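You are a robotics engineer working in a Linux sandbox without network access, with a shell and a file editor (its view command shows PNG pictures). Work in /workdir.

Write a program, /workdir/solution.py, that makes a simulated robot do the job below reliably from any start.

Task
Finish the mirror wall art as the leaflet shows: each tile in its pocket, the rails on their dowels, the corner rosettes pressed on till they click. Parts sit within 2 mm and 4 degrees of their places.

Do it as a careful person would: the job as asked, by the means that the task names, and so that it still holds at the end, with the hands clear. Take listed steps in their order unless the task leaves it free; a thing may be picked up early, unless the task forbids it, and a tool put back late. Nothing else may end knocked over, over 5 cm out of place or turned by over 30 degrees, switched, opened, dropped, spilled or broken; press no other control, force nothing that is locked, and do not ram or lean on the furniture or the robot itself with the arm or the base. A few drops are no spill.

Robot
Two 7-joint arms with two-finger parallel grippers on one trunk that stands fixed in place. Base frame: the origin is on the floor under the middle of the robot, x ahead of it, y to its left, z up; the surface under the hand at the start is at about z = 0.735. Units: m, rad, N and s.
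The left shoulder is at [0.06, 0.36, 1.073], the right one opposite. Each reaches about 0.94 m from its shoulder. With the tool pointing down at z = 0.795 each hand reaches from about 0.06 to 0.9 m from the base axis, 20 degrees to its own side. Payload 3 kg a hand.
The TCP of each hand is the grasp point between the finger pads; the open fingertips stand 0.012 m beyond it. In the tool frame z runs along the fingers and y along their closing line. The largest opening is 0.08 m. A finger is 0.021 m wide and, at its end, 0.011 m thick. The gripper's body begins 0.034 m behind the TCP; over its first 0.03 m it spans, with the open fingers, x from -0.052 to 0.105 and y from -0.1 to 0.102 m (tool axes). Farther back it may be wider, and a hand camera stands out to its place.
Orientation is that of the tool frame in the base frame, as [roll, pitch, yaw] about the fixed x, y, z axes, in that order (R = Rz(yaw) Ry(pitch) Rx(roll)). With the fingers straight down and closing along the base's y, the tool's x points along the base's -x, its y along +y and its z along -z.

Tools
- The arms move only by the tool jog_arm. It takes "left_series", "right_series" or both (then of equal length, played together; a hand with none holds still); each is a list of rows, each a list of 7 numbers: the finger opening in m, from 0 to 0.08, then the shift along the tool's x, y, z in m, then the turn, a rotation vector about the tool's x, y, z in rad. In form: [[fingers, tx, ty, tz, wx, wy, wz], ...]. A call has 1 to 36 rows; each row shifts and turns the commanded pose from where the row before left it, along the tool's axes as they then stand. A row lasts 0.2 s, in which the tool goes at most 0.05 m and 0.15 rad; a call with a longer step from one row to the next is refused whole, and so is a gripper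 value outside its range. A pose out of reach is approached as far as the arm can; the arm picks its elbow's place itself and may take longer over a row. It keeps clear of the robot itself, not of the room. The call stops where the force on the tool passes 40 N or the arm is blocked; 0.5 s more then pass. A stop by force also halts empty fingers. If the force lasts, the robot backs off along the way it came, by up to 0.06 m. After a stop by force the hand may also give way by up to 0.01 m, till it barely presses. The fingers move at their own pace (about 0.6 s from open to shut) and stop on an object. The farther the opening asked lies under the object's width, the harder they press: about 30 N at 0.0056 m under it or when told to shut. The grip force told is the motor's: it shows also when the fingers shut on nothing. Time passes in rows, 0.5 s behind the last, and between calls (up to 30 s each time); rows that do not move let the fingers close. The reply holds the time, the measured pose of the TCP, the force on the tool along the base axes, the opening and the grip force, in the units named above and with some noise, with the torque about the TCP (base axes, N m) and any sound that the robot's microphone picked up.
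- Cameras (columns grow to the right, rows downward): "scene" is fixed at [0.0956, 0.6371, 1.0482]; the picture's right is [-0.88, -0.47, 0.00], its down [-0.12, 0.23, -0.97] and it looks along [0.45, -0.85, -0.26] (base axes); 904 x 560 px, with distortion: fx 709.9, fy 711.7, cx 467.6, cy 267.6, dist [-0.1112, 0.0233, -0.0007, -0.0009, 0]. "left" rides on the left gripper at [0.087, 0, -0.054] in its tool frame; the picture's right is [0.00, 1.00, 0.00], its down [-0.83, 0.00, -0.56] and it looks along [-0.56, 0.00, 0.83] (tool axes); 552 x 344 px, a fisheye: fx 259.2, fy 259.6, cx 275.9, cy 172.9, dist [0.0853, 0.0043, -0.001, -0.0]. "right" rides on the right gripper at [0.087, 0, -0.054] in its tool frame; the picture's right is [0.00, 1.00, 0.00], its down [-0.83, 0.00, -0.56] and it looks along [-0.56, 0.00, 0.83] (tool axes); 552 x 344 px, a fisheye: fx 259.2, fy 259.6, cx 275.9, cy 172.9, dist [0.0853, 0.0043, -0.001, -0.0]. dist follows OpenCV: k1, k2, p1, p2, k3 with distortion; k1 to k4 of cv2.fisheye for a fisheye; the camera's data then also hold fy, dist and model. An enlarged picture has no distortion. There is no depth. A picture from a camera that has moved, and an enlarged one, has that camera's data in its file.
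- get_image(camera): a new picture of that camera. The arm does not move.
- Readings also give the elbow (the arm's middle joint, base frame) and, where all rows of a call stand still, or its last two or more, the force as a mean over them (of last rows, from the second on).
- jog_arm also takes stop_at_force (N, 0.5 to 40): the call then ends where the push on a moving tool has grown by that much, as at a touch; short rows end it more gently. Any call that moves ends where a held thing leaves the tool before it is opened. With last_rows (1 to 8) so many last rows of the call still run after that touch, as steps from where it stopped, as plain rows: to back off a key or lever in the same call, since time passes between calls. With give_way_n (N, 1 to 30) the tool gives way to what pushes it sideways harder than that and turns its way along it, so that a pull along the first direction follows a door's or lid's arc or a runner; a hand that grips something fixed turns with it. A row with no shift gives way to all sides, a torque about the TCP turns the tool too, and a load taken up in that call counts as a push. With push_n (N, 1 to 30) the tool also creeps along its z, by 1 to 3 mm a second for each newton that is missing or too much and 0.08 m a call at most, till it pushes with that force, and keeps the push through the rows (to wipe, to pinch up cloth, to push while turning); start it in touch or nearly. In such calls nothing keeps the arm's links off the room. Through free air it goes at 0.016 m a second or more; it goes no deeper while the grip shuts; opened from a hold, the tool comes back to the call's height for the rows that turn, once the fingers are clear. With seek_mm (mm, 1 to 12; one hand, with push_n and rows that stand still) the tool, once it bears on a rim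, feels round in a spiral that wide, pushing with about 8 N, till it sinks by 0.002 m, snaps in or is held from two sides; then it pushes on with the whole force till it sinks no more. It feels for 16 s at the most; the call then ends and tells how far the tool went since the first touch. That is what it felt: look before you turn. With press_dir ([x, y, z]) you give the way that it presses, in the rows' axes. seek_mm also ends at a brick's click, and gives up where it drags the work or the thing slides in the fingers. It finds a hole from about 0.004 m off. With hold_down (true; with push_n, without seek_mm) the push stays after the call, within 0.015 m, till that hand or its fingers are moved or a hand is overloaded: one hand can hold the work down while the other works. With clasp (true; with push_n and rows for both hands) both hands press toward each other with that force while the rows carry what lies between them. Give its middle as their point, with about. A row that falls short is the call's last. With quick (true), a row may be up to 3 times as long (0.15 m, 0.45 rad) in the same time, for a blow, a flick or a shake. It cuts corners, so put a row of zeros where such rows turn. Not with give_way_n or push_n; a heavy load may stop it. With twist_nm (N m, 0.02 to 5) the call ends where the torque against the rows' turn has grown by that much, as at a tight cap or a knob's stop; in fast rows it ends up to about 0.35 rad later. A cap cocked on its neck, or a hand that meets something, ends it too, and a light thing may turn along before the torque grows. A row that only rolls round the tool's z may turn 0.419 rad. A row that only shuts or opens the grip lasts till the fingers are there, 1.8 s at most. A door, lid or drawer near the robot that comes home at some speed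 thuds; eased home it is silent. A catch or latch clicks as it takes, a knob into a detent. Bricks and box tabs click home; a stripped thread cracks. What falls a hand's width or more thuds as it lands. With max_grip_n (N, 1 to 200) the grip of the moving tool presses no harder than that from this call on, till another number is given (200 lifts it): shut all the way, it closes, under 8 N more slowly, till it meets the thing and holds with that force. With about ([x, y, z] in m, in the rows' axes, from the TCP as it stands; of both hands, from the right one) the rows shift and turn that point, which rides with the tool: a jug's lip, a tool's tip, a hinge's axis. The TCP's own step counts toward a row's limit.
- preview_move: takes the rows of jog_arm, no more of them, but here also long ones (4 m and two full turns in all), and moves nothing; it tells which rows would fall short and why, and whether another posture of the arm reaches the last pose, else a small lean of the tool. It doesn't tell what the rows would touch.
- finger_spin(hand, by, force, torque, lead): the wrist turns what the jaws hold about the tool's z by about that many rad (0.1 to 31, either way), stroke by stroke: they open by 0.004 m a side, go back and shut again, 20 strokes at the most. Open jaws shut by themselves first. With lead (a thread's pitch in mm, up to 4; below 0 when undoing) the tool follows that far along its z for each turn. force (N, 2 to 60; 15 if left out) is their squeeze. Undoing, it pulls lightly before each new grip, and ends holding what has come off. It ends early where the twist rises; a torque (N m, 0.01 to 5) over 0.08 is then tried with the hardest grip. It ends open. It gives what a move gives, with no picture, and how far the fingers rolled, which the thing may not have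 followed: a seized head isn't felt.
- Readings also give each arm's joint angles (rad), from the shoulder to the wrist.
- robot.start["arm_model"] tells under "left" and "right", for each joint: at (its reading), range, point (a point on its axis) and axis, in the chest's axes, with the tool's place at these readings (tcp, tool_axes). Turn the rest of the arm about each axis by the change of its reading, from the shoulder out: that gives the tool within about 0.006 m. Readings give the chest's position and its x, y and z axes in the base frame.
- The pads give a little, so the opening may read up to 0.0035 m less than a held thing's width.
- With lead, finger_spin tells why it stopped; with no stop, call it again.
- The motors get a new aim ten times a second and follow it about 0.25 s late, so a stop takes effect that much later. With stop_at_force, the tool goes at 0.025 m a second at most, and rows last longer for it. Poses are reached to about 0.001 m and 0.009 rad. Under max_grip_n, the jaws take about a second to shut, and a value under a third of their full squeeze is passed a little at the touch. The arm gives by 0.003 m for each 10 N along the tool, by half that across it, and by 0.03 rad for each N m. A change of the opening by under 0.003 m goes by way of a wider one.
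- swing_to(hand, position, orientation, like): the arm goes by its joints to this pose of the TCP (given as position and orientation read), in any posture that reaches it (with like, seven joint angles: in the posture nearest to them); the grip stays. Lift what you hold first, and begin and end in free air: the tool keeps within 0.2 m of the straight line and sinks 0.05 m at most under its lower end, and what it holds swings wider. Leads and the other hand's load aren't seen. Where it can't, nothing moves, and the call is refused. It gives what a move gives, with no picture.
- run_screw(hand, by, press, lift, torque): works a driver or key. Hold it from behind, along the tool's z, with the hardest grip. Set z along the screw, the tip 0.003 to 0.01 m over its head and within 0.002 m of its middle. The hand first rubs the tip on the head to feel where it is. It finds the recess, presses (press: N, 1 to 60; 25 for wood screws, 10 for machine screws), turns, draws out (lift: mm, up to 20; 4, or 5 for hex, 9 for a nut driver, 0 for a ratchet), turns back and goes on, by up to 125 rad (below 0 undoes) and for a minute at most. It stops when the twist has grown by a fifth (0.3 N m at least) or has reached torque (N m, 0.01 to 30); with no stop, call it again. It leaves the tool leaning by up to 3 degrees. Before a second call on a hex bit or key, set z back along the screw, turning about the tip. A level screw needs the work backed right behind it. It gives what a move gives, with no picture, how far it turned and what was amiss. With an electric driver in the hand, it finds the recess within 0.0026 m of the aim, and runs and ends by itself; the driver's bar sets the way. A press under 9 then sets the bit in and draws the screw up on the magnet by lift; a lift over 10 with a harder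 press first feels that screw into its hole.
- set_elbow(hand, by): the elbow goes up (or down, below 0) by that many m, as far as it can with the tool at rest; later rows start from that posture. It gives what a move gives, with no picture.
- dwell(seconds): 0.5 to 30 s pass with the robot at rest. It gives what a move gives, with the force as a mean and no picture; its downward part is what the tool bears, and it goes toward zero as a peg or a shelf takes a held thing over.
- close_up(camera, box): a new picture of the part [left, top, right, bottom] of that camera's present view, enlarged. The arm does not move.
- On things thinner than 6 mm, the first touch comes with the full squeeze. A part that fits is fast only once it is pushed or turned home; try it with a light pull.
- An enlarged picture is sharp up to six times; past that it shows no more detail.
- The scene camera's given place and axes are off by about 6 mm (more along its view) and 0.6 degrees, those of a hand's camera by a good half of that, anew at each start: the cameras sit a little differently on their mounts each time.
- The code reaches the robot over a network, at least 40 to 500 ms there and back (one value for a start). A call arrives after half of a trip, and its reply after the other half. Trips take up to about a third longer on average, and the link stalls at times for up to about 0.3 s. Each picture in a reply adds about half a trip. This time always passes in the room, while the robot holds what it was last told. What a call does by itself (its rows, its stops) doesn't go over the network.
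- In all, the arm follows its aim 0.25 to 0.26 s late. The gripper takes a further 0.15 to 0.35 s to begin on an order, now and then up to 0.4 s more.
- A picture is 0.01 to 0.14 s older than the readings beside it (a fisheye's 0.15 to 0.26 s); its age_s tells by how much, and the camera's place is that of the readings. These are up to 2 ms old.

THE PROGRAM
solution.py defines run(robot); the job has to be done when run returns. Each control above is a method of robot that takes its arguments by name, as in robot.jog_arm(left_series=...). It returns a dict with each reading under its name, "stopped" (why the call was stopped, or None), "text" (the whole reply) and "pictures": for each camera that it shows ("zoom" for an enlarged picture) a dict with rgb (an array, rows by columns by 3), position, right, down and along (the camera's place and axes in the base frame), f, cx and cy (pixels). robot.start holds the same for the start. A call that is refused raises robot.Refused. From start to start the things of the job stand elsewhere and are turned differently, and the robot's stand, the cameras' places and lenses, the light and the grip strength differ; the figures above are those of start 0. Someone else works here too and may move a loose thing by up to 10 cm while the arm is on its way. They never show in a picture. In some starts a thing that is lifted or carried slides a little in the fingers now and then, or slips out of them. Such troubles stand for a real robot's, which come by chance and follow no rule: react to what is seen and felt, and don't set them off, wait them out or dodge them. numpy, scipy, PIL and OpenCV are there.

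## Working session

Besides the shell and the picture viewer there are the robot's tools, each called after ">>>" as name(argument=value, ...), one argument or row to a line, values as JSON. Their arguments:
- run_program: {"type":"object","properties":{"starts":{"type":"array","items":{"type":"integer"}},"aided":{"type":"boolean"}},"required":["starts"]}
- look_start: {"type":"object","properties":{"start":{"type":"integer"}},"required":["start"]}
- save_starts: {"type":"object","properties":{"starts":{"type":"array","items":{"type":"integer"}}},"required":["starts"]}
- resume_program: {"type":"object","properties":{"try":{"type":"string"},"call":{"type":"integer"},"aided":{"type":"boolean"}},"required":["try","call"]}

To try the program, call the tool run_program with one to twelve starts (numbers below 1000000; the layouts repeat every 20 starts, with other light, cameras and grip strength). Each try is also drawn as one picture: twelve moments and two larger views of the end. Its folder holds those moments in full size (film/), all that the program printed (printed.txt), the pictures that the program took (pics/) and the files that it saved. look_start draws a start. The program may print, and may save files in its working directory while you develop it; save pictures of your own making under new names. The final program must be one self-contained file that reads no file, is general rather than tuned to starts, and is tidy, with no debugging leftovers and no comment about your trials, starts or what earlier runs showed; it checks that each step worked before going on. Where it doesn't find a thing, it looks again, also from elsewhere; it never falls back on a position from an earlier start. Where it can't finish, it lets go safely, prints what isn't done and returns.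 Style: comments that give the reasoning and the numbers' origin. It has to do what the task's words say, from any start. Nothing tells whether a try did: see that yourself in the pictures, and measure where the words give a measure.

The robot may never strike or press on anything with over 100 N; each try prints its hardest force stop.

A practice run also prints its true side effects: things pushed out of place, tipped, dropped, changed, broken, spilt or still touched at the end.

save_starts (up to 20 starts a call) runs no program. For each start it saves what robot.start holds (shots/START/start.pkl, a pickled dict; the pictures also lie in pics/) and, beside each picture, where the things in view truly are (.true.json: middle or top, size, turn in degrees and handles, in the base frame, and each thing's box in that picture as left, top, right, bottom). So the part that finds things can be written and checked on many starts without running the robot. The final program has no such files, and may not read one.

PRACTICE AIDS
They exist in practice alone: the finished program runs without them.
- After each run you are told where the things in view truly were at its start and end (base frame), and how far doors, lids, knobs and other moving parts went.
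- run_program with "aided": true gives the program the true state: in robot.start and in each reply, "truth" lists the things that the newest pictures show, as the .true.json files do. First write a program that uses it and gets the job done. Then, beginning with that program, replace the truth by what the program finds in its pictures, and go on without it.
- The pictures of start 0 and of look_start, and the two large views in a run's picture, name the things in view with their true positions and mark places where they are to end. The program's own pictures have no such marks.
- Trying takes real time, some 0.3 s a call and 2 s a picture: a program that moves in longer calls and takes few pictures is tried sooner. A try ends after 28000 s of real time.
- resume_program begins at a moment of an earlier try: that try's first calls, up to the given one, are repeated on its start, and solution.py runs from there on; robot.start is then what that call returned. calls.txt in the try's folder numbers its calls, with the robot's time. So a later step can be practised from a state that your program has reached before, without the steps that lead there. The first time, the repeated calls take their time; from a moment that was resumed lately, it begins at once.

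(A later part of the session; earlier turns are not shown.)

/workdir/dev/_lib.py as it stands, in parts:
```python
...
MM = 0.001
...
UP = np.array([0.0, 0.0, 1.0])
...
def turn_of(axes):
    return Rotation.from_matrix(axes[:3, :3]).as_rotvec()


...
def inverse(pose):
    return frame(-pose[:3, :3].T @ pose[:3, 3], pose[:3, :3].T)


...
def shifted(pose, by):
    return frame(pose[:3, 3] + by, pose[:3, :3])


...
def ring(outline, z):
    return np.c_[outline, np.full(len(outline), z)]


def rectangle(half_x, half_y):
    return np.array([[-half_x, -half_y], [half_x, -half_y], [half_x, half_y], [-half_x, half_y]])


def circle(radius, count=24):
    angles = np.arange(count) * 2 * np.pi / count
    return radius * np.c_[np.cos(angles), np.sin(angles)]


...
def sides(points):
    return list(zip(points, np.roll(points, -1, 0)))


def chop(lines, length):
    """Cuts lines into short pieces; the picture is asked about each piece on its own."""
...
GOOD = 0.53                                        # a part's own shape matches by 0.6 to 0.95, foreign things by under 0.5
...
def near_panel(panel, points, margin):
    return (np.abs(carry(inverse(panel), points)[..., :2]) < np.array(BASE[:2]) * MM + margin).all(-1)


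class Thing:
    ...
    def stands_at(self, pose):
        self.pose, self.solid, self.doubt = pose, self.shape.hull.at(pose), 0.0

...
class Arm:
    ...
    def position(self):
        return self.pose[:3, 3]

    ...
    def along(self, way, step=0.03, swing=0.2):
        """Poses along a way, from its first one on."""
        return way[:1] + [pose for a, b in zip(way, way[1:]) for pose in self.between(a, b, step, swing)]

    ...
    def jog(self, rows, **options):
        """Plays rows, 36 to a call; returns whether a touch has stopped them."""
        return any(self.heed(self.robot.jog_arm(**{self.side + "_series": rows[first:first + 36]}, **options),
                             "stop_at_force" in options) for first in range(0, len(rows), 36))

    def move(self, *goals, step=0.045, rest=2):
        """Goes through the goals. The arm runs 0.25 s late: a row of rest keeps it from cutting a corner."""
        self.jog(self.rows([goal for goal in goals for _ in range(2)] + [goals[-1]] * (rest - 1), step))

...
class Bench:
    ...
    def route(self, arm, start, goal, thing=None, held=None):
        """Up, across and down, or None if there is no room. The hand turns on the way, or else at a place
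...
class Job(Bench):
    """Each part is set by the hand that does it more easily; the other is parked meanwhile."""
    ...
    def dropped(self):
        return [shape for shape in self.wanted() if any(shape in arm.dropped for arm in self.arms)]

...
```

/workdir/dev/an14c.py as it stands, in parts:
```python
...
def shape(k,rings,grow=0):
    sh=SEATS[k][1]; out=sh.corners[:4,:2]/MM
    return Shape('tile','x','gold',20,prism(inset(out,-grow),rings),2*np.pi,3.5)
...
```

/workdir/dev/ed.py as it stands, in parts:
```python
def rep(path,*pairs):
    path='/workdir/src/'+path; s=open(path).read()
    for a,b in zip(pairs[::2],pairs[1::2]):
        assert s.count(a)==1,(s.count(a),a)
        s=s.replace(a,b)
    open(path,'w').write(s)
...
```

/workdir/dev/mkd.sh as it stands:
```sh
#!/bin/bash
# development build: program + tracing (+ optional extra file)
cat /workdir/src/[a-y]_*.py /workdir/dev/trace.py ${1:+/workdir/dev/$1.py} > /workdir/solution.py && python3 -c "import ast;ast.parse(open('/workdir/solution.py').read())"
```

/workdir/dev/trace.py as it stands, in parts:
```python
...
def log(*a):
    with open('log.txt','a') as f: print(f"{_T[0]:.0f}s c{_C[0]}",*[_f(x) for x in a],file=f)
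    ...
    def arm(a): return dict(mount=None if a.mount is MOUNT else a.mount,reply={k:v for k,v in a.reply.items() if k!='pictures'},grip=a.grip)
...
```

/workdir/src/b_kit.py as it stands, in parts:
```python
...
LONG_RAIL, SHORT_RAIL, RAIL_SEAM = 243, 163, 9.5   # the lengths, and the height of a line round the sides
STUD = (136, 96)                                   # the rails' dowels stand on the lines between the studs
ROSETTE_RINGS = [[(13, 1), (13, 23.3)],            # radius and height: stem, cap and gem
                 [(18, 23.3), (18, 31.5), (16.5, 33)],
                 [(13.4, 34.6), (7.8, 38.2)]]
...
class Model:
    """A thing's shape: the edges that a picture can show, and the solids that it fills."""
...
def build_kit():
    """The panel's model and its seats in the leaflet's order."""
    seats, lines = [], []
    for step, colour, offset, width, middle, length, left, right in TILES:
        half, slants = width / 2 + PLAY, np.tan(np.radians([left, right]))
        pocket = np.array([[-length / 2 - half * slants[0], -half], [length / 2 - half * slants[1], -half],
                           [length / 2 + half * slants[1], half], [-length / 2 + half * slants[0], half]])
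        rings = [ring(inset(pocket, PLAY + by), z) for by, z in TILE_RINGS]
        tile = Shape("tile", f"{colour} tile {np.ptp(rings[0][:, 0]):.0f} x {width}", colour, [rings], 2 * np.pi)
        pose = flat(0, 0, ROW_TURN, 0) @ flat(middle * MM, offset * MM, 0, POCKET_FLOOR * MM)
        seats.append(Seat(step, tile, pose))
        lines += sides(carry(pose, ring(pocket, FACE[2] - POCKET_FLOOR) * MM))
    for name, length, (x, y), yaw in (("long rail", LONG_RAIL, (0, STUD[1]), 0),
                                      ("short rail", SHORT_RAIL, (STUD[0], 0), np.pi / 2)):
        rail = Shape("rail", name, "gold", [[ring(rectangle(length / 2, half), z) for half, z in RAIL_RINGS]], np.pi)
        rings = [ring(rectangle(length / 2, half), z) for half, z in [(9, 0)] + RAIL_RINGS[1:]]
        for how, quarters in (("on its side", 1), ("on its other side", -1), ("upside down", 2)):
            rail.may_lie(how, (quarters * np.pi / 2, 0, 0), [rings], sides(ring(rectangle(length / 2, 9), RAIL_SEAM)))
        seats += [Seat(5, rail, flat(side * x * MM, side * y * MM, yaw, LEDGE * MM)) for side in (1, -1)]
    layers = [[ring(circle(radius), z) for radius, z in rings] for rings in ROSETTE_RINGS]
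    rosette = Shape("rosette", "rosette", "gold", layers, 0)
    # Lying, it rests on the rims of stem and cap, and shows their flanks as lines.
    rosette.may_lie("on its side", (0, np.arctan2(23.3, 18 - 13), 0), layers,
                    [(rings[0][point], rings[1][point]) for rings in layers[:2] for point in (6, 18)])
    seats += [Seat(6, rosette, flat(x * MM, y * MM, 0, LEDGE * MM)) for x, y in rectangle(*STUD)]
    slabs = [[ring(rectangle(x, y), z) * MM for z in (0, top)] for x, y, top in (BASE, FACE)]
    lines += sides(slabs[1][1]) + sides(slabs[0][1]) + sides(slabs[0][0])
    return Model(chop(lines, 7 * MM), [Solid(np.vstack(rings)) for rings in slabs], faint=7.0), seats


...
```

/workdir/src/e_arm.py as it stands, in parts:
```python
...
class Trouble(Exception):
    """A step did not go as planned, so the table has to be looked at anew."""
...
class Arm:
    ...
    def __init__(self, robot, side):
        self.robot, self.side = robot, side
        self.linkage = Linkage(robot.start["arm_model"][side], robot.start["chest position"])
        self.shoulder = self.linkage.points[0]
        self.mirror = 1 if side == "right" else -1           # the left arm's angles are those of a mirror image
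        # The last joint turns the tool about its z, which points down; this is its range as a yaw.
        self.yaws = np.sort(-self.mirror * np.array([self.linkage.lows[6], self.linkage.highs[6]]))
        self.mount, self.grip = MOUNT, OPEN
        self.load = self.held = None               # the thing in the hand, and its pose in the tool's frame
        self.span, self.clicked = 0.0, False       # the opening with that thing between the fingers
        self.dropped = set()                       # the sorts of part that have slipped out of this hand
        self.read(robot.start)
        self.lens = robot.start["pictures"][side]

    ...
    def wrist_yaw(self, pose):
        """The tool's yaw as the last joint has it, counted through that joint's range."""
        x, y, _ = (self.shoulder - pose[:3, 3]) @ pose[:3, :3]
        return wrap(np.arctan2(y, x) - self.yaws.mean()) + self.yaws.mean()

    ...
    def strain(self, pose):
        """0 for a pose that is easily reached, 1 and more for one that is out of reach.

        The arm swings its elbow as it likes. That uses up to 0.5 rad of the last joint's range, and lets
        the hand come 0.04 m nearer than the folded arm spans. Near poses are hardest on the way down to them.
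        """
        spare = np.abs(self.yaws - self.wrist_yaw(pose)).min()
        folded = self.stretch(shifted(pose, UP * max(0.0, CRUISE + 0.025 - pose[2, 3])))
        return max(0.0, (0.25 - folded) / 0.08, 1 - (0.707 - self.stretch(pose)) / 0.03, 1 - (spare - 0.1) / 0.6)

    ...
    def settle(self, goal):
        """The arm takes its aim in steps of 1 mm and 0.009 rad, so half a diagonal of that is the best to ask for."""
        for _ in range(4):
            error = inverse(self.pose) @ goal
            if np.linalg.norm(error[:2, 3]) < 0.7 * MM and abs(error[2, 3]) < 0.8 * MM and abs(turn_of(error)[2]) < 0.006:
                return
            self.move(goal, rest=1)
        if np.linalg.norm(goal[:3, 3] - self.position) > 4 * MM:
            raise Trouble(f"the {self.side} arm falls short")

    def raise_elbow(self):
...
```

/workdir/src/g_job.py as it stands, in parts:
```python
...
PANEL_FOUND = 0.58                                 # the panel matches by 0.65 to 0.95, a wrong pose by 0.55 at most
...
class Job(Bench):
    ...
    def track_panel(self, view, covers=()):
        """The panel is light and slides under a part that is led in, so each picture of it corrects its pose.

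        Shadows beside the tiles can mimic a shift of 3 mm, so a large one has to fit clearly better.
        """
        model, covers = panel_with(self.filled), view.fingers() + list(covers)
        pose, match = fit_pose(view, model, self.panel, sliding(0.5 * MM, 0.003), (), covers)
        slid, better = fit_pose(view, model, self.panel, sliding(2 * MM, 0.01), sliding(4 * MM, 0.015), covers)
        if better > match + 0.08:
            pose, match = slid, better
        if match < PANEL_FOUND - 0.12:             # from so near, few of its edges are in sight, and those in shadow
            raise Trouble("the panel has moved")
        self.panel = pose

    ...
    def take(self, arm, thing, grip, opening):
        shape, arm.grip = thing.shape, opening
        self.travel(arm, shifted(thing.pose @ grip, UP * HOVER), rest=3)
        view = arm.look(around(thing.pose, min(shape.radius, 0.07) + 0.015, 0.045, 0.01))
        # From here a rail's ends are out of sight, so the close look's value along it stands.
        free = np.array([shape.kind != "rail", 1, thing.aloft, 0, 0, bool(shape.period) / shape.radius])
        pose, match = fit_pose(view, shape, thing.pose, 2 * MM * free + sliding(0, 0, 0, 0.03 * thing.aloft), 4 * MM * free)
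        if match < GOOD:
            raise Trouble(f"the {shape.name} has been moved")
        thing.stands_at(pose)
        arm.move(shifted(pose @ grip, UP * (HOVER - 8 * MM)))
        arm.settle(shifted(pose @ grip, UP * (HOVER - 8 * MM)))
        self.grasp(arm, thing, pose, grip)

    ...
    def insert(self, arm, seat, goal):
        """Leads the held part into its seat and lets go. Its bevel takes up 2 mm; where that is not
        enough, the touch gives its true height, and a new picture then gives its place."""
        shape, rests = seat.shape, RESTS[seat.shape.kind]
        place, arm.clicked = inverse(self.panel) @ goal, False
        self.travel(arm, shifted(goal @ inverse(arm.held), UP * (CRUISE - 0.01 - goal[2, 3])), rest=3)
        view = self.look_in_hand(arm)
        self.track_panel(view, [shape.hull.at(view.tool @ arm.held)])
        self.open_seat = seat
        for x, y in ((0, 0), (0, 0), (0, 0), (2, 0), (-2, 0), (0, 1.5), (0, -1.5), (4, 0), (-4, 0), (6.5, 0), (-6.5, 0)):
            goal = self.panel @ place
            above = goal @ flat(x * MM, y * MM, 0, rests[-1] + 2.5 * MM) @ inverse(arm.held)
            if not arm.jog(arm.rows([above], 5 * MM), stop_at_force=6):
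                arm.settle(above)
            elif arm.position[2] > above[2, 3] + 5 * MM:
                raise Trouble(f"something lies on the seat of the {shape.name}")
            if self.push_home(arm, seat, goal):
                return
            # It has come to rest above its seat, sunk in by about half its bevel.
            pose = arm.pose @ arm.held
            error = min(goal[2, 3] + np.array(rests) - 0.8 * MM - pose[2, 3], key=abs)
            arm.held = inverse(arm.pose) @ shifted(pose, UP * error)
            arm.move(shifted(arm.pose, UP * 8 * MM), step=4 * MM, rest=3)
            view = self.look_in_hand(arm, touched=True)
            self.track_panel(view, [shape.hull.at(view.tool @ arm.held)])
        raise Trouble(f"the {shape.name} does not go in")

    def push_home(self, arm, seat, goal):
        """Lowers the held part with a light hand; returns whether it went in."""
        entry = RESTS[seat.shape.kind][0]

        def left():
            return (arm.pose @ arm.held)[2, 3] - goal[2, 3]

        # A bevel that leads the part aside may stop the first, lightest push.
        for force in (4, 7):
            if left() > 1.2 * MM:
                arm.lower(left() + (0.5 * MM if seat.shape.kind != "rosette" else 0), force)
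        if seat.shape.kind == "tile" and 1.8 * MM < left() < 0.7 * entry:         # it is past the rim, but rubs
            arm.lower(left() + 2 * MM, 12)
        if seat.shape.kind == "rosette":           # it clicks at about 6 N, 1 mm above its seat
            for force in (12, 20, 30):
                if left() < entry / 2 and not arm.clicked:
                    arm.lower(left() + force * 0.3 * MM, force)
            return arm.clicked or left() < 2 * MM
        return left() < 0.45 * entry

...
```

```bash
cd /workdir/dev; cp -r ../src ../src_ctx9a; cat > _e.py <<'EOF'
from ed import *
rep('b_kit.py',
'''STUD = (136, 96)                                   # the rails' dowels stand on the lines between the studs
''',
'''STUD = (136, 96)                                   # the rails' dowels stand on the lines between the studs
STUD_HEAD = (3, 20)                                # radius and height of its bright outline
''',
'''    return Model(chop(lines, 7 * MM),''',
'''    lines += [line for stud in rectangle(*STUD) for line in sides(ring(circle(STUD_HEAD[0], 12) + stud, STUD_HEAD[1]) * MM)]
    return Model(chop(lines, 7 * MM),''')
rep('e_arm.py',
'''        self.dropped = set()                       # the sorts of part that have slipped out of this hand
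''',
'''        self.dropped = set()                       # the sorts of part that have slipped out of this hand
        self.beyond = []                           # poses that it has fallen short of, whatever was foreseen
''',
'''        spare = np.abs(self.yaws - self.wrist_yaw(pose)).min()
''',
'''        if any(np.linalg.norm((pose - missed)[:3, 3]) < 0.03 and np.linalg.norm(turn_of(inverse(missed) @ pose)) < 0.2
               for missed in self.beyond):
            return 1.0
        spare = np.abs(self.yaws - self.wrist_yaw(pose)).min()
''',
'''            raise Trouble(f"the {self.side} arm falls short")
''',
'''            self.beyond.append(goal)
            raise Trouble(f"the {self.side} arm falls short")
''')
rep('g_job.py',
'''        if match < PANEL_FOUND - 0.12:             # from so near, few of its edges are in sight, and those in shadow
''',
'''        # From so near, few of its edges are in sight, and those in shadow. Each survey that has found it in place adds trust.
        if match < PANEL_FOUND - 0.12 - 0.015 * self.setbacks:
''',
'''        if match < GOOD:
            raise Trouble(f"the {shape.name} has been moved")
        thing.stands_at(pose)
''',
'''        if match < GOOD - 0.1:                     # in the hand's shadow a black tile matches by 0.5, an empty place by 0.3
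            raise Trouble(f"the {shape.name} has been moved")
        thing.stands_at(pose)
''',
'''        for x, y in ((0, 0), (0, 0), (0, 0), (2, 0), (-2, 0), (0, 1.5), (0, -1.5), (4, 0), (-4, 0), (6.5, 0), (-6.5, 0)):
''',
'''        # The last tries are beside the seat, in mm; a long part's place is least sure along its length.
        beside = [(2, 0), (-2, 0), (0, 1.5), (0, -1.5), (4, 0), (-4, 0), (6.5, 0), (-6.5, 0)] if shape.period else circle(1.3, 8)
        for x, y in [(0, 0)] * 3 + list(beside):
''',
'''        if seat.shape.kind == "rosette":           # it clicks at about 6 N, 1 mm above its seat
            for force in (12, 20, 30):
                if left() < entry / 2 and not arm.clicked:
''',
'''        if seat.shape.kind == "rosette":           # a firmer push leads it onto the stud; it clicks 1 mm above its seat
            for force, below in ((14, entry), (20, entry / 2), (30, entry / 2)):
                if left() < below and not arm.clicked:
''')
EOF
python3 _e.py; grep -n "PANEL.edges" ../src/*.py
```

```text
../src/b_kit.py:121:    return Model(np.vstack([PANEL.edges] + edges),
../src/c_vision.py:177:    marks = PANEL.edges[::12, 0]
../src/d_survey.py:224:    model = Model(np.vstack([PANEL.edges[:None if sort.period else 1], *lines]), panel_with(seats).solids)
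```

```bash
cd /workdir/dev; cat xdrop.py; echo ------; cat xstop.py; echo -----; cat xrails.py; grep -h -B1 "slipped out" ../runs/03[0-5]*/log.txt ../runs/048*/log.txt | grep -v "^--" | cut -c1-200 | sed 's/stopped in row/row/; s/the held thing left the tool; the commanded pose is now the measured one//'
```

```text
# dev: injected drops, to practise the recovery
_SKIP=True
if _SKIP: SEATS[:]=[s for s in SEATS if s.step>=5]
_TODO={'rail':['topple','panel'],'rosette':['topple','panel']}
_ins=Job.insert
def _truth(arm,kind):
    r=arm.robot.get_image(camera='scene')
    return [(t['centre'],t['yaw'],t['tilt']) for t in r.get('truth',[]) if kind in t['name']]
def insert(self,arm,seat,goal):
    todo=_TODO.get(seat.shape.kind)
    if not todo: return _ins(self,arm,seat,goal)
    how=todo.pop(0); thing=arm.load; rng=np.random.default_rng(int(abs(arm.position[0])*1e6))
    if how=='topple':
        obst=self.fixtures()+self.loose(thing)+self.built()
        spots=[flat(x,y,yaw_of(thing.pose)) for x in np.arange(.34,.62,.04) for y in np.arange(-.5,.2,.04)]
        spots=[p for p in spots if arm.strain(p@inverse(arm.held))<.3 and self.on_table(thing,p)] or [thing.pose]
        p=max(spots,key=lambda p:clearance([thing.shape.hull.at(p)],obst,.08)-.05*apart(p[:3,3],thing.spot))
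        top=shifted(p@inverse(arm.held),UP*(.085 if thing.is_rail else .03)); self.travel(arm,top)
        if thing.is_rail: tilted=frame(top[:3,3],turn(p[:3,0]*rng.choice([-1.,1.]))@top[:3,:3])
        else: tilted=top@nudge((0,0,0,0,0,0)); y,l=yaw_and_lean(top); tilted=hand_pose(top[:3,3],y,l+toward(y+np.pi,.9))
        arm.move(tilted)
    else:
        p=self.panel@flat(rng.uniform(-.14,.14),rng.uniform(-.1,.1),0,0)
        top=shifted(flat(*p[:2,3],yaw_of(thing.pose)+rng.uniform(-.6,.6),CRUISE)@inverse(arm.held),0*UP)
        if arm.strain(top)>.5: top=flat(*self.panel[:2,3],yaw_of(thing.pose),CRUISE)@inverse(arm.held)
        self.travel(arm,top)
    arm.dropped.add(thing.sort); arm.load=None; arm.fingers(.07); arm.move(shifted(top,UP*.04))
    log('X dropped',how,thing,_truth(arm,seat.shape.kind))
    raise Trouble('injected drop')
Job.insert=insert
_wrap('clear_panel'); _wrap('take_over'); _wrap('grasp',False,lambda j,r,arm,*a:log('  grasped',arm,arm.opening,arm.reply['left_ft_force'],arm.reply['right_ft_force']))
_fa=find_aloft
def find_aloft(view,*a):
    g=_fa(view,*a); log('  aloft',view,[(round(float(m),2),s.name,six(p)) for m,s,p in g[:2]]); return g
------
_wrap('clear_panel'); _wrap('take_over'); _wrap('grasp',False,lambda j,r,arm,*a:log('  grasped',arm,arm.opening,arm.reply['left_ft_force'],arm.reply['right_ft_force']))
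_fa=find_aloft
def find_aloft(view,*a):
    g=_fa(view,*a); log('  aloft',view,[(round(float(m),2),s.name,six(p)) for m,s,p in g[:2]]); return g
_sv=Job.survey; _BAD=[0,0]
def survey(self):
    if len(self.filled)>_BAD[1]: _BAD[:]=[0,len(self.filled)]
    _BAD[0]+=1
    if _BAD[0]>4: self.setbacks=99; raise Trouble('dev stop')
    _sv(self)
Job.survey=survey
-----
SEATS[:]=[s for s in SEATS if s.step>=5]
_drag=Job.drag
def drag(self,arm,thing,tool,opening,shift):
    def truth():
        r=arm.robot.get_image(camera='scene'); c=[t for t in r.get('truth',[]) if thing.shape.kind in t['name']]
        if not c: return None
        t=min(c,key=lambda t:apart(t['centre'],thing.spot)); return t['centre'],t['yaw'],t['tilt']
    log('lean',np.linalg.norm(yaw_and_lean(tool)[1]),self.margin(hand_solids(tool,opening),self.obstacles(thing))*1e3,truth()); _drag(self,arm,thing,tool,opening,shift); log('  dragged',truth())
Job.drag=drag
762s c371    STOP row 7 (right hand):  [564.4, -300.6, 835.3, 178.7] 0.0
762s c371 TROUBLE the rosette has slipped out of the hand
903s c462    STOP row 10 (right hand):  [436.0, -41.6, 819.1, -177.7] 0.0
903s c462 TROUBLE the rosette has slipped out of the hand
690s c354    STOP row 8 (right hand):  [525.5, -389.5, 820.1, -174.7] 0.0
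690s c354 TROUBLE the short rail has slipped out of the hand
874s c399    STOP row 10 (right hand):  [375.9, -244.7, 820.7, -176.1] 0.0
874s c399 TROUBLE the short rail has slipped out of the hand
748s c394    STOP row 7 (right hand):  [437.0, -417.8, 821.0, 176.5] 0.0
748s c394 TROUBLE the short rail has slipped out of the hand
609s c282    STOP row 8 (right hand):  [459.4, -366.5, 819.7, -157.6] 0.0
609s c282 TROUBLE the long rail has slipped out of the hand
980s c462    STOP row 11 (right hand):  [427.5, -299.9, 824.1, -174.3] 0.0
980s c462 TROUBLE the short rail has slipped out of the hand
793s c385    STOP row 8 (left hand):  [295.0, -354.4, 825.0, -73.0] 0.0
793s c385 TROUBLE the short rail has slipped out of the hand
```

```bash
cd /workdir; sed -n '277,330p' runs/048_start101/log.txt | grep -v "lower\|state" | cut -c1-200 | head -40
```

```text
980s c462 TROUBLE the short rail has slipped out of the hand
984s c464 survey
1015s c479     fit v98 panel 0.766 [-0.2, 2.0, -0.0, -0.0, 0.0, 0.3]
1015s c479     fit v98 panel 0.621 [0.3, -2.1, 0.0, 0.0, -0.0, 0.3]
1015s c479     fit v98 panel 0.766 [0.1, -0.4, -0.0, -0.0, 0.0, 0.0]
1015s c479  room 0.26 -0.687 4 [414.8, -267.1, 735.0, -92.7] <short rail 0.81 [0.432, -0.448]> <rosette 0.79 [0.595, -0.172]> <rosette 0.72 [0.51, -0.039]> <rosette 0.76 [0.604, -0.25]> <rosette 0.74 
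1024s c482  inspect v99 <short rail 0.83 [0.432, -0.447]> True [432.4, -447.1, 735.1, -170.1] [[0.56, 'short rail upside down']]
1024s c483 take right <short rail 0.83 [0.432, -0.447]> [45.0, 0.0, 15.0, -0.0] 0.024
1035s c485     fit v100 short rail 0.881 [-0.0, -0.2, 0.0, -0.0, -0.0, 0.0]
1047s c493   held [-44.7, 0.0, 15.1] lean 0.008 0.018 27.2
1047s c493 set_down right [420.0, -460.0, 735.0, -170.1]
1061s c499    swing [0.4, -0.3, -0.1, 2.5, -0.0, 0.9, -0.5] -> [0.3, -0.3, -0.0, 2.5, -0.0, 0.9, 0.0] off 0.014
1066s c502  inspect v101 <short rail 0.86 [0.421, -0.461]> True [420.6, -461.0, 735.0, -170.3] [[0.56, 'short rail upside down']]
1066s c503 take right <short rail 0.86 [0.421, -0.461]> [0.0, 0.0, 25.6, -0.0] 0.03
1071s c505     fit v102 short rail 0.841 [-0.0, -0.2, 0.0, 0.0, -0.0, -0.1]
1085s c514   held [-0.2, 0.0, 25.1] lean 0.004 0.017 27.1
1085s c514 insert right seat13 [421.1, -131.3, 744.0, 177.3]
1089s c516     fit v103 short rail 0.661 [-0.0, 0.4, 0.0, -0.0, -0.0, 0.2]
1089s c516     fit v103 short rail 0.591 [0.0, 0.0, -1.3, 0.0, 1.1, 0.2]
1089s c516     fit v103 panel 0.73 [0.0, 0.6, 0.0, -0.0, 0.0, -0.1]
1089s c516     fit v103 panel 0.746 [0.0, 0.7, 0.0, -0.0, 0.0, -0.1]
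1096s c519   push True [0.7, 0.2, 0.6, 0.4, -0.3, -0.2]
1106s c524     fit v104 panel 0.728 [-0.3, 0.2, -0.0, -0.0, 0.0, 0.0]
1106s c524     fit v104 panel 0.727 [-0.3, 0.2, -0.0, -0.0, 0.0, 0.0]
1106s c524     fit v104 short rail 0.876 [-0.3, 0.3, 0.0, 0.0, -0.0, -0.3]
1106s c524   check ['seat13'] True
1111s c527  inspect v105 <rosette 0.82 [0.595, -0.172]> True [595.1, -171.9, 734.9, -0.0] [[0.36, 'rosette on its side']]
1111s c528 take right <rosette 0.82 [0.595, -0.172]> [0.0, 0.0, 36.0, -67.5] 0.048
1119s c530     fit v106 rosette 0.725 [0.3, -0.0, -0.0, -0.0, -0.0, -0.0]
1128s c535   held [-0.4, 0.0, 36.2] lean 0.005 0.035 27.0
1128s c535 insert right seat17 [517.9, -135.6, 744.0, -2.7]
1130s c537     fit v107 rosette 0.683 [-0.1, -0.2, -0.0, 0.0, -0.0, 0.0]
1130s c537     fit v107 rosette 0.709 [0.4, -0.2, -0.0, 0.0, -0.8, 0.0]
1130s c537     fit v107 panel 0.712 [-0.0, 0.0, 0.0, -0.0, 0.0, -0.0]
1130s c537     fit v107 panel 0.712 [-0.0, 0.0, 0.0, 0.0, 0.0, -0.0]
1145s c543    heard snap
1145s c543   push True [-0.0, -0.4, 0.2, -0.3, -0.0, 0.1]
1152s c548     fit v108 panel 0.667 [0.0, -0.1, 0.0, 0.0, 0.0, -0.0]
1152s c548     fit v108 panel 0.669 [-0.0, -0.1, 0.0, 0.0, 0.0, -0.1]
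1152s c548   check ['seat17'] True
```

```bash
cd /workdir/dev; cat > xdrop2.py <<'EOF'
# dev: drops over the panel while moving, to practise the recovery
_TODO={'tile':[0,0,0,0,1],'rail':[0,1],'rosette':[0,1]}
_ins=Job.insert
def _truth(arm,kind):
    r=arm.robot.get_image(camera='scene')
    return [(t['centre'],t['yaw'],t['tilt']) for t in r.get('truth',[]) if kind in t['name']]
def insert(self,arm,seat,goal):
    todo=_TODO.get(seat.shape.kind)
    if not todo or not todo.pop(0): return _ins(self,arm,seat,goal)
    thing=arm.load; rng=np.random.default_rng(int(abs(arm.position[0])*1e6))
    way=self.route(arm,arm.pose,goal@inverse(arm.held),thing,arm.held)[:-1]
    poses=arm.along([arm.pose,way[0],*way],.045,.14); margin=rng.uniform(-.05,.01)
    k=next((i for i,p in enumerate(poses) if near_panel(self.panel,(p@arm.held)[:3,3],margin)),len(poses)-1)
    rows=arm.rows([way[0],*way,way[-1],way[-1],way[-1],way[-1]])
    for r in rows[max(k-2,3):]: r[0]=.07
    arm.dropped.add(thing.sort); arm.load=None; arm.grip=.07; arm.jog(rows); arm.move(shifted(arm.pose,UP*.04))
    log('X dropped',thing,k,len(poses),self.panel,_truth(arm,seat.shape.kind))
    raise Trouble('injected drop')
Job.insert=insert
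EOF
cat xstop.py >> xdrop2.py; ./mkd.sh xdrop2
```

```text
(no output)
```

>>> run_program(
  starts=[107,108,109,110,115,116,117,119],
  aided=true,
)

```text
start 107: the program ran to its end; ended at 1122 s after 506 calls; force stops 0; side effects: art rail1 on the floor; art rail1 is still touched; picture: runs/049_start107/film.png
truly, at the start (base frame, m): painted art panel middle [0.425, -0.227, 0.745], turned -84.0 degrees; gold mirror tile middle [0.592, 0.18, 0.742], turned -171.0 degrees; black mirror tile middle [0.444, 0.017, 0.742], turned -140.0 degrees; silver mirror tile middle [0.425, 0.161, 0.742], turned 29.0 degrees; silver mirror tile middle [0.306, 0.116, 0.742], turned 93.0 degrees; gold mirror tile middle [0.33, 0.034, 0.742], turned -11.0 degrees; silver mirror tile middle [0.523, 0.081, 0.742], turned 148.0 degrees; black mirror tile middle [0.536, 0.008, 0.742], turned -26.0 degrees; black mirror tile middle [0.399, 0.095, 0.742], turned 172.0 degrees; silver mirror tile middle [0.394, -0.037, 0.742], turned -174.0 degrees; gold mirror tile middle [0.701, 0.12, 0.742], turned -159.0 degrees; long frame rail middle [0.403, -0.425, 0.746], turned -3.0 degrees; long frame rail middle [0.428, -0.489, 0.746], turned 1.0 degrees; short frame rail middle [0.383, -0.528, 0.746], turned 0.0 degrees; short frame rail middle [0.441, -0.584, 0.746], turned 5.0 degrees; corner rosette middle [0.62, -0.109, 0.754], turned -26.0 degrees
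truly, at the end (base frame, m): painted art panel middle [0.426, -0.227, 0.745], turned -83.0 degrees; gold mirror tile middle [0.444, -0.146, 0.758], turned -71.0 degrees; black mirror tile middle [0.454, -0.18, 0.758], turned -72.0 degrees; silver mirror tile middle [0.47, -0.225, 0.758], turned -71.0 degrees; silver mirror tile middle [0.402, -0.155, 0.758], turned -72.0 degrees; gold mirror tile middle [0.418, -0.2, 0.758], turned -71.0 degrees; silver mirror tile middle [0.435, -0.252, 0.758], turned -71.0 degrees; black mirror tile middle [0.449, -0.294, 0.758], turned -71.0 degrees; black mirror tile middle [0.38, -0.225, 0.758], turned -71.0 degrees; silver mirror tile middle [0.395, -0.271, 0.758], turned -72.0 degrees; gold mirror tile middle [0.407, -0.307, 0.758], turned -72.0 degrees; long frame rail middle [0.522, -0.216, 0.755], turned 97.0 degrees; long frame rail middle [0.123, -0.175, 0.088], turned -57.0 degrees; short frame rail middle [0.442, -0.362, 0.755], turned 6.0 degrees; short frame rail middle [0.411, -0.092, 0.755], turned 6.0 degrees; corner rosette middle [0.62, -0.109, 0.754], turned -26.0 degrees
Looking again: injected drop.
Looking again: injected drop.
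Looking again: no part for step 5 is found.
Looking again: no part for step 5 is found.
Looking again: no part for step 5 is found.
Looking again: no part for step 5 is found.
Looking again: no part for step 5 is found.
Looking again: dev stop.
Not done: long rail, rosette, rosette, rosette, rosette

start 108: the program ran to its end; ended at 1554 s after 899 calls; force stops 0; side effects: none; picture: runs/049_start108/film.png
truly, at the start (base frame, m): painted art panel middle [0.555, -0.289, 0.745], turned -88.0 degrees; gold mirror tile middle [0.697, 0.117, 0.742], turned -25.0 degrees; black mirror tile middle [0.664, -0.046, 0.742], turned 164.0 degrees; silver mirror tile middle [0.858, 0.022, 0.742], turned -170.0 degrees; silver mirror tile middle [0.741, 0.005, 0.742], turned -115.0 degrees; gold mirror tile middle [0.55, 0.002, 0.742], turned 86.0 degrees; silver mirror tile middle [0.603, 0.069, 0.742], turned 174.0 degrees; black mirror tile middle [0.464, 0.091, 0.742], turned -104.0 degrees; black mirror tile middle [0.527, 0.178, 0.742], turned -146.0 degrees; silver mirror tile middle [0.562, -0.076, 0.742], turned -179.0 degrees; gold mirror tile middle [0.532, 0.089, 0.742], turned 122.0 degrees; long frame rail middle [0.626, -0.475, 0.746], turned -1.0 degrees; long frame rail middle [0.632, -0.53, 0.746], turned -3.0 degrees; short frame rail middle [0.635, -0.58, 0.746], turned 6.0 degrees; short frame rail middle [0.605, -0.63, 0.746], turned 2.0 degrees; corner rosette middle [0.715, -0.238, 0.754], turned 88.0 degrees
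truly, at the end (base frame, m): painted art panel middle [0.556, -0.289, 0.745], turned -88.0 degrees; gold mirror tile middle [0.579, -0.209, 0.758], turned -76.0 degrees; black mirror tile middle [0.587, -0.244, 0.758], turned -76.0 degrees; silver mirror tile middle [0.6, -0.29, 0.758], turned -76.0 degrees; silver mirror tile middle [0.537, -0.214, 0.758], turned -76.0 degrees; gold mirror tile middle [0.549, -0.262, 0.758], turned -76.0 degrees; silver mirror tile middle [0.563, -0.315, 0.758], turned -76.0 degrees; black mirror tile middle [0.574, -0.358, 0.758], turned -76.0 degrees; black mirror tile middle [0.509, -0.284, 0.758], turned -76.0 degrees; silver mirror tile middle [0.523, -0.331, 0.758], turned -76.0 degrees; gold mirror tile middle [0.531, -0.366, 0.758], turned -76.0 degrees; long frame rail middle [0.46, -0.293, 0.755], turned 93.0 degrees; long frame rail middle [0.652, -0.285, 0.755], turned 92.0 degrees; short frame rail middle [0.561, -0.424, 0.755], turned 2.0 degrees; short frame rail middle [0.551, -0.153, 0.755], turned 2.0 degrees; corner rosette middle [0.646, -0.149, 0.763], turned 90.0 degrees
Looking again: injected drop.
Looking again: injected drop.
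Looking again: injected drop.
Looking again: no part for step 6 is found.
Looking again: no part for step 6 is found.
Looking again: no part for step 6 is found.
Looking again: no part for step 6 is found.
Looking again: no part for step 6 is found.
Looking again: dev stop.
Not done: rosette

start 109: the program ran to its end; ended at 1078 s after 590 calls; force stops 0; side effects: none; picture: runs/049_start109/film.png
truly, at the start (base frame, m): painted art panel middle [0.436, -0.238, 0.745], turned -90.0 degrees; gold mirror tile middle [0.494, 0.201, 0.742], turned -105.0 degrees; black mirror tile middle [0.5, 0.004, 0.742], turned 122.0 degrees; silver mirror tile middle [0.535, 0.131, 0.742], turned 180.0 degrees; silver mirror tile middle [0.328, 0.162, 0.742], turned -111.0 degrees; gold mirror tile middle [0.358, 0.052, 0.742], turned 98.0 degrees; silver mirror tile middle [0.433, 0.165, 0.742], turned -53.0 degrees; black mirror tile middle [0.59, 0.053, 0.742], turned 40.0 degrees; black mirror tile middle [0.558, 0.22, 0.742], turned 107.0 degrees; silver mirror tile middle [0.427, -0.029, 0.742], turned -157.0 degrees; gold mirror tile middle [0.611, -0.051, 0.742], turned 176.0 degrees; long frame rail middle [0.415, -0.421, 0.746], turned -3.0 degrees; long frame rail middle [0.421, -0.484, 0.746], turned 6.0 degrees; short frame rail middle [0.431, -0.612, 0.746], turned 177.0 degrees; short frame rail middle [0.444, -0.549, 0.746], turned 10.0 degrees; corner rosette middle [0.596, -0.128, 0.754], turned -16.0 degrees
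truly, at the end (base frame, m): painted art panel middle [0.436, -0.238, 0.745], turned -90.0 degrees; gold mirror tile middle [0.462, -0.158, 0.758], turned -78.0 degrees; black mirror tile middle [0.495, -0.042, 0.747], turned -144.0 degrees; silver mirror tile middle [0.48, -0.241, 0.758], turned -78.0 degrees; silver mirror tile middle [0.42, -0.163, 0.758], turned -78.0 degrees; gold mirror tile middle [0.43, -0.211, 0.758], turned -77.0 degrees; silver mirror tile middle [0.441, -0.264, 0.758], turned -78.0 degrees; black mirror tile middle [0.451, -0.306, 0.758], turned -78.0 degrees; black mirror tile middle [0.558, 0.22, 0.742], turned 107.0 degrees; silver mirror tile middle [0.426, -0.028, 0.742], turned -154.0 degrees; gold mirror tile middle [0.611, -0.051, 0.742], turned 176.0 degrees; long frame rail middle [0.415, -0.421, 0.746], turned -3.0 degrees; long frame rail middle [0.421, -0.484, 0.746], turned 6.0 degrees; short frame rail middle [0.431, -0.612, 0.746], turned 177.0 degrees; short frame rail middle [0.444, -0.549, 0.746], turned 10.0 degrees; corner rosette middle [0.596, -0.128, 0.754], turned -16.0 degrees
Looking again: injected drop.
Looking again: no part for step 3 is found.
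Looking again: no part for step 3 is found.
Looking again: the black tile 55 x 24 has been moved.
Looking again: no part for step 3 is found.
Looking again: no part for step 3 is found.
Looking again: dev stop.
Not done: black tile 40 x 20, black tile 55 x 24, silver tile 45 x 24, gold tile 58 x 24, long rail, long rail, short rail, short rail, rosette, rosette, rosette, rosette

start 110: the program ran to its end; ended at 2313 s after 1358 calls; force stops 0; side effects: none; picture: runs/049_start110/film.png
truly, at the start (base frame, m): painted art panel middle [0.563, -0.287, 0.745], turned -89.0 degrees; gold mirror tile middle [0.473, 0.119, 0.742], turned -74.0 degrees; black mirror tile middle [0.538, 0.09, 0.742], turned -20.0 degrees; silver mirror tile middle [0.548, 0.177, 0.742], turned -85.0 degrees; silver mirror tile middle [0.491, 0.016, 0.742], turned 89.0 degrees; gold mirror tile middle [0.47, -0.066, 0.742], turned -89.0 degrees; silver mirror tile middle [0.488, 0.205, 0.742], turned 62.0 degrees; black mirror tile middle [0.698, 0.066, 0.742], turned 4.0 degrees; black mirror tile middle [0.639, -0.034, 0.742], turned 3.0 degrees; silver mirror tile middle [0.778, 0.094, 0.742], turned 160.0 degrees; gold mirror tile middle [0.717, -0.016, 0.742], turned -145.0 degrees; long frame rail middle [0.581, -0.471, 0.746], turned -3.0 degrees; long frame rail middle [0.586, -0.523, 0.746], turned 0.0 degrees; short frame rail middle [0.593, -0.58, 0.746], turned 10.0 degrees; short frame rail middle [0.517, -0.633, 0.746], turned 178.0 degrees; corner rosette middle [0.551, 0.026, 0.754], turned 34.0 degrees
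truly, at the end (base frame, m): painted art panel middle [0.563, -0.288, 0.745], turned -89.0 degrees; gold mirror tile middle [0.588, -0.208, 0.758], turned -77.0 degrees; black mirror tile middle [0.595, -0.245, 0.758], turned -77.0 degrees; silver mirror tile middle [0.607, -0.289, 0.758], turned -77.0 degrees; silver mirror tile middle [0.545, -0.214, 0.758], turned -77.0 degrees; gold mirror tile middle [0.555, -0.26, 0.758], turned -77.0 degrees; silver mirror tile middle [0.569, -0.314, 0.758], turned -77.0 degrees; black mirror tile middle [0.579, -0.355, 0.758], turned -77.0 degrees; black mirror tile middle [0.516, -0.281, 0.758], turned -76.0 degrees; silver mirror tile middle [0.528, -0.328, 0.758], turned -77.0 degrees; gold mirror tile middle [0.536, -0.365, 0.758], turned -77.0 degrees; long frame rail middle [0.466, -0.29, 0.755], turned 91.0 degrees; long frame rail middle [0.659, -0.285, 0.755], turned 91.0 degrees; short frame rail middle [0.565, -0.424, 0.755], turned 1.0 degrees; short frame rail middle [0.559, -0.152, 0.755], turned -179.0 degrees; corner rosette middle [0.469, -0.425, 0.763], turned -10.0 degrees
Looking again: injected drop.
Looking again: something lies on the seat of the gold tile 47 x 20.
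Looking again: the silver tile 45 x 24 has been moved.
Looking again: injected drop.
Looking again: the long rail does not go in.
Looking again: injected drop.
Looking again: no part for step 6 is found.
Looking again: no part for step 6 is found.
Looking again: no part for step 6 is found.
Looking again: no part for step 6 is found.
Looking again: no part for step 6 is found.
Looking again: dev stop.
Not done: rosette

start 115: the program ran to its end; ended at 1500 s after 638 calls; force stops 0; side effects: art rail1 on the floor; picture: runs/049_start115/film.png
truly, at the start (base frame, m): painted art panel middle [0.411, -0.207, 0.745], turned -91.0 degrees; gold mirror tile middle [0.518, 0.198, 0.742], turned 128.0 degrees; black mirror tile middle [0.604, -0.288, 0.742], turned -82.0 degrees; silver mirror tile middle [0.442, 0.145, 0.742], turned 83.0 degrees; silver mirror tile middle [0.385, 0.044, 0.742], turned 87.0 degrees; gold mirror tile middle [0.327, 0.143, 0.742], turned -15.0 degrees; silver mirror tile middle [0.617, 0.028, 0.742], turned -147.0 degrees; black mirror tile middle [0.57, -0.099, 0.742], turned -104.0 degrees; black mirror tile middle [0.336, 0.244, 0.742], turned -162.0 degrees; silver mirror tile middle [0.32, -0.009, 0.742], turned 129.0 degrees; gold mirror tile middle [0.524, 0.102, 0.742], turned -117.0 degrees; long frame rail middle [0.443, -0.427, 0.746], turned -3.0 degrees; long frame rail middle [0.434, -0.472, 0.746], turned 0.0 degrees; short frame rail middle [0.441, -0.517, 0.746], turned -8.0 degrees; short frame rail middle [0.41, -0.589, 0.746], turned 0.0 degrees; corner rosette middle [0.581, -0.373, 0.754], turned 9.0 degrees
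truly, at the end (base frame, m): painted art panel middle [0.411, -0.207, 0.745], turned -91.0 degrees; gold mirror tile middle [0.438, -0.128, 0.758], turned -79.0 degrees; black mirror tile middle [0.445, -0.165, 0.758], turned -79.0 degrees; silver mirror tile middle [0.454, -0.211, 0.758], turned -79.0 degrees; silver mirror tile middle [0.396, -0.132, 0.758], turned -79.0 degrees; gold mirror tile middle [0.405, -0.18, 0.758], turned -79.0 degrees; silver mirror tile middle [0.416, -0.233, 0.758], turned -79.0 degrees; black mirror tile middle [0.424, -0.276, 0.758], turned -79.0 degrees; black mirror tile middle [0.366, -0.199, 0.758], turned -79.0 degrees; silver mirror tile middle [0.374, -0.246, 0.758], turned -79.0 degrees; gold mirror tile middle [0.381, -0.284, 0.758], turned -79.0 degrees; long frame rail middle [0.507, -0.209, 0.755], turned 89.0 degrees; long frame rail middle [0.132, -0.242, 0.043], turned -92.0 degrees; short frame rail middle [0.408, -0.342, 0.755], turned -1.0 degrees; short frame rail middle [0.413, -0.071, 0.755], turned -1.0 degrees; corner rosette middle [0.581, -0.373, 0.754], turned 9.0 degrees
Looking again: the silver tile 50 x 30 has been moved.
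Looking again: injected drop.
Looking again: no part for step 4 is found.
Looking again: injected drop.
Looking again: no part for step 5 is found.
Looking again: no part for step 5 is found.
Looking again: no part for step 5 is found.
Looking again: no part for step 5 is found.
Looking again: no part for step 5 is found.
Looking again: dev stop.
Not done: long rail, rosette, rosette, rosette, rosette

start 116: the program ran to its end; ended at 1117 s after 555 calls; force stops 0; side effects: none; picture: runs/049_start116/film.png
truly, at the start (base frame, m): painted art panel middle [0.466, -0.294, 0.745], turned -92.0 degrees; gold mirror tile middle [0.498, 0.102, 0.742], turned -87.0 degrees; black mirror tile middle [0.351, -0.057, 0.742], turned 97.0 degrees; silver mirror tile middle [0.443, 0.118, 0.742], turned 118.0 degrees; silver mirror tile middle [0.562, 0.103, 0.742], turned 22.0 degrees; gold mirror tile middle [0.487, -0.028, 0.742], turned 175.0 degrees; silver mirror tile middle [0.403, 0.008, 0.742], turned 53.0 degrees; black mirror tile middle [0.742, -0.018, 0.742], turned 55.0 degrees; black mirror tile middle [0.371, 0.11, 0.742], turned -100.0 degrees; silver mirror tile middle [0.657, -0.216, 0.742], turned 120.0 degrees; gold mirror tile middle [0.361, 0.18, 0.742], turned -31.0 degrees; long frame rail middle [0.481, -0.475, 0.746], turned 0.0 degrees; long frame rail middle [0.492, -0.513, 0.746], turned 0.0 degrees; short frame rail middle [0.325, -0.483, 0.746], turned -91.0 degrees; short frame rail middle [0.429, -0.601, 0.746], turned 149.0 degrees; corner rosette middle [0.653, -0.292, 0.754], turned 134.0 degrees
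truly, at the end (base frame, m): painted art panel middle [0.467, -0.294, 0.745], turned -91.0 degrees; gold mirror tile middle [0.496, -0.215, 0.758], turned -80.0 degrees; black mirror tile middle [0.502, -0.253, 0.758], turned -79.0 degrees; silver mirror tile middle [0.511, -0.297, 0.758], turned -80.0 degrees; silver mirror tile middle [0.453, -0.219, 0.758], turned -79.0 degrees; gold mirror tile middle [0.463, -0.266, 0.758], turned -79.0 degrees; silver mirror tile middle [0.473, -0.321, 0.758], turned -79.0 degrees; black mirror tile middle [0.481, -0.362, 0.758], turned -80.0 degrees; black mirror tile middle [0.421, -0.286, 0.758], turned -79.0 degrees; silver mirror tile middle [0.431, -0.333, 0.758], turned -80.0 degrees; gold mirror tile middle [0.438, -0.37, 0.758], turned -80.0 degrees; long frame rail middle [0.493, -0.454, 0.758], turned 26.0 degrees; long frame rail middle [0.56, -0.527, 0.746], turned 1.0 degrees; short frame rail middle [0.471, -0.158, 0.755], turned -2.0 degrees; short frame rail middle [0.429, -0.601, 0.746], turned 149.0 degrees; corner rosette middle [0.653, -0.292, 0.754], turned 134.0 degrees
Looking again: injected drop.
Looking again: injected drop.
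Looking again: the fingers have missed the long rail upside down.
Looking again: something lies on the seat of the long rail.
Looking again: the fingers have missed the long rail.
Looking again: the fingers have missed the long rail.
Looking again: dev stop.
Not done: long rail, long rail, short rail, rosette, rosette, rosette, rosette

start 117: the program ran to its end; ended at 1082 s after 549 calls; force stops 0; side effects: none; picture: runs/049_start117/film.png
truly, at the start (base frame, m): painted art panel middle [0.401, -0.202, 0.745], turned -87.0 degrees; gold mirror tile middle [0.492, 0.141, 0.742], turned 2.0 degrees; black mirror tile middle [0.594, -0.06, 0.742], turned -57.0 degrees; silver mirror tile middle [0.332, 0.199, 0.742], turned -112.0 degrees; silver mirror tile middle [0.308, -0.007, 0.742], turned -9.0 degrees; gold mirror tile middle [0.387, 0.087, 0.742], turned -116.0 degrees; silver mirror tile middle [0.59, 0.097, 0.742], turned -95.0 degrees; black mirror tile middle [0.679, 0.136, 0.742], turned 137.0 degrees; black mirror tile middle [0.415, 0.167, 0.742], turned -106.0 degrees; silver mirror tile middle [0.556, 0.208, 0.742], turned 81.0 degrees; gold mirror tile middle [0.511, 0.07, 0.742], turned -112.0 degrees; long frame rail middle [0.447, -0.431, 0.746], turned 0.0 degrees; long frame rail middle [0.447, -0.47, 0.746], turned 2.0 degrees; short frame rail middle [0.492, -0.517, 0.746], turned 2.0 degrees; short frame rail middle [0.361, -0.578, 0.746], turned -14.0 degrees; corner rosette middle [0.581, -0.135, 0.754], turned 75.0 degrees
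truly, at the end (base frame, m): painted art panel middle [0.401, -0.202, 0.745], turned -87.0 degrees; gold mirror tile middle [0.423, -0.122, 0.758], turned -75.0 degrees; black mirror tile middle [0.492, -0.137, 0.759], turned -84.0 degrees; silver mirror tile middle [0.444, -0.203, 0.758], turned -75.0 degrees; silver mirror tile middle [0.381, -0.128, 0.758], turned -76.0 degrees; gold mirror tile middle [0.393, -0.175, 0.758], turned -75.0 degrees; silver mirror tile middle [0.407, -0.228, 0.758], turned -76.0 degrees; black mirror tile middle [0.419, -0.271, 0.758], turned -75.0 degrees; black mirror tile middle [0.415, 0.167, 0.742], turned -106.0 degrees; silver mirror tile middle [0.556, 0.208, 0.742], turned 81.0 degrees; gold mirror tile middle [0.511, 0.07, 0.742], turned -112.0 degrees; long frame rail middle [0.447, -0.431, 0.746], turned 0.0 degrees; long frame rail middle [0.447, -0.47, 0.746], turned 2.0 degrees; short frame rail middle [0.492, -0.517, 0.746], turned 2.0 degrees; short frame rail middle [0.361, -0.578, 0.746], turned -14.0 degrees; corner rosette middle [0.581, -0.135, 0.754], turned 75.0 degrees
Looking again: injected drop.
Looking again: no part for step 3 is found.
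Looking again: no part for step 3 is found.
Looking again: no part for step 3 is found.
Looking again: no part for step 3 is found.
Looking again: no part for step 3 is found.
Looking again: dev stop.
Not done: black tile 40 x 20, black tile 55 x 24, silver tile 45 x 24, gold tile 58 x 24, long rail, long rail, short rail, short rail, rosette, rosette, rosette, rosette

start 119: the program ran to its end; ended at 1429 s after 730 calls; force stops 0; side effects: none; picture: runs/049_start119/film.png
truly, at the start (base frame, m): painted art panel middle [0.493, -0.231, 0.745], turned -87.0 degrees; gold mirror tile middle [0.626, 0.045, 0.742], turned -26.0 degrees; black mirror tile middle [0.652, -0.213, 0.742], turned 150.0 degrees; silver mirror tile middle [0.628, 0.206, 0.742], turned 120.0 degrees; silver mirror tile middle [0.413, 0.243, 0.742], turned 42.0 degrees; gold mirror tile middle [0.437, -0.014, 0.742], turned 69.0 degrees; silver mirror tile middle [0.513, 0.062, 0.742], turned -58.0 degrees; black mirror tile middle [0.687, -0.031, 0.742], turned -5.0 degrees; black mirror tile middle [0.425, 0.118, 0.742], turned -47.0 degrees; silver mirror tile middle [0.517, 0.225, 0.742], turned 57.0 degrees; gold mirror tile middle [0.534, -0.021, 0.742], turned 67.0 degrees; long frame rail middle [0.507, -0.421, 0.746], turned -3.0 degrees; long frame rail middle [0.515, -0.485, 0.746], turned 2.0 degrees; short frame rail middle [0.53, -0.531, 0.746], turned -3.0 degrees; short frame rail middle [0.521, -0.591, 0.746], turned -13.0 degrees; corner rosette middle [0.627, 0.128, 0.754], turned -93.0 degrees
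truly, at the end (base frame, m): painted art panel middle [0.493, -0.231, 0.745], turned -87.0 degrees; gold mirror tile middle [0.516, -0.151, 0.758], turned -75.0 degrees; black mirror tile middle [0.525, -0.187, 0.758], turned -76.0 degrees; silver mirror tile middle [0.536, -0.232, 0.758], turned -75.0 degrees; silver mirror tile middle [0.473, -0.157, 0.758], turned -75.0 degrees; gold mirror tile middle [0.486, -0.203, 0.758], turned -75.0 degrees; silver mirror tile middle [0.501, -0.257, 0.758], turned -75.0 degrees; black mirror tile middle [0.511, -0.299, 0.758], turned -75.0 degrees; black mirror tile middle [0.448, -0.225, 0.758], turned -75.0 degrees; silver mirror tile middle [0.459, -0.272, 0.758], turned -76.0 degrees; gold mirror tile middle [0.468, -0.308, 0.758], turned -75.0 degrees; long frame rail middle [0.397, -0.236, 0.755], turned 93.0 degrees; long frame rail middle [0.589, -0.227, 0.755], turned -87.0 degrees; short frame rail middle [0.499, -0.367, 0.755], turned 3.0 degrees; short frame rail middle [0.487, -0.096, 0.755], turned 3.0 degrees; corner rosette middle [0.403, -0.371, 0.763], turned -135.0 degrees
Looking again: injected drop.
Looking again: the panel has moved.
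Looking again: injected drop.
Looking again: injected drop.
The wall art is finished.
```

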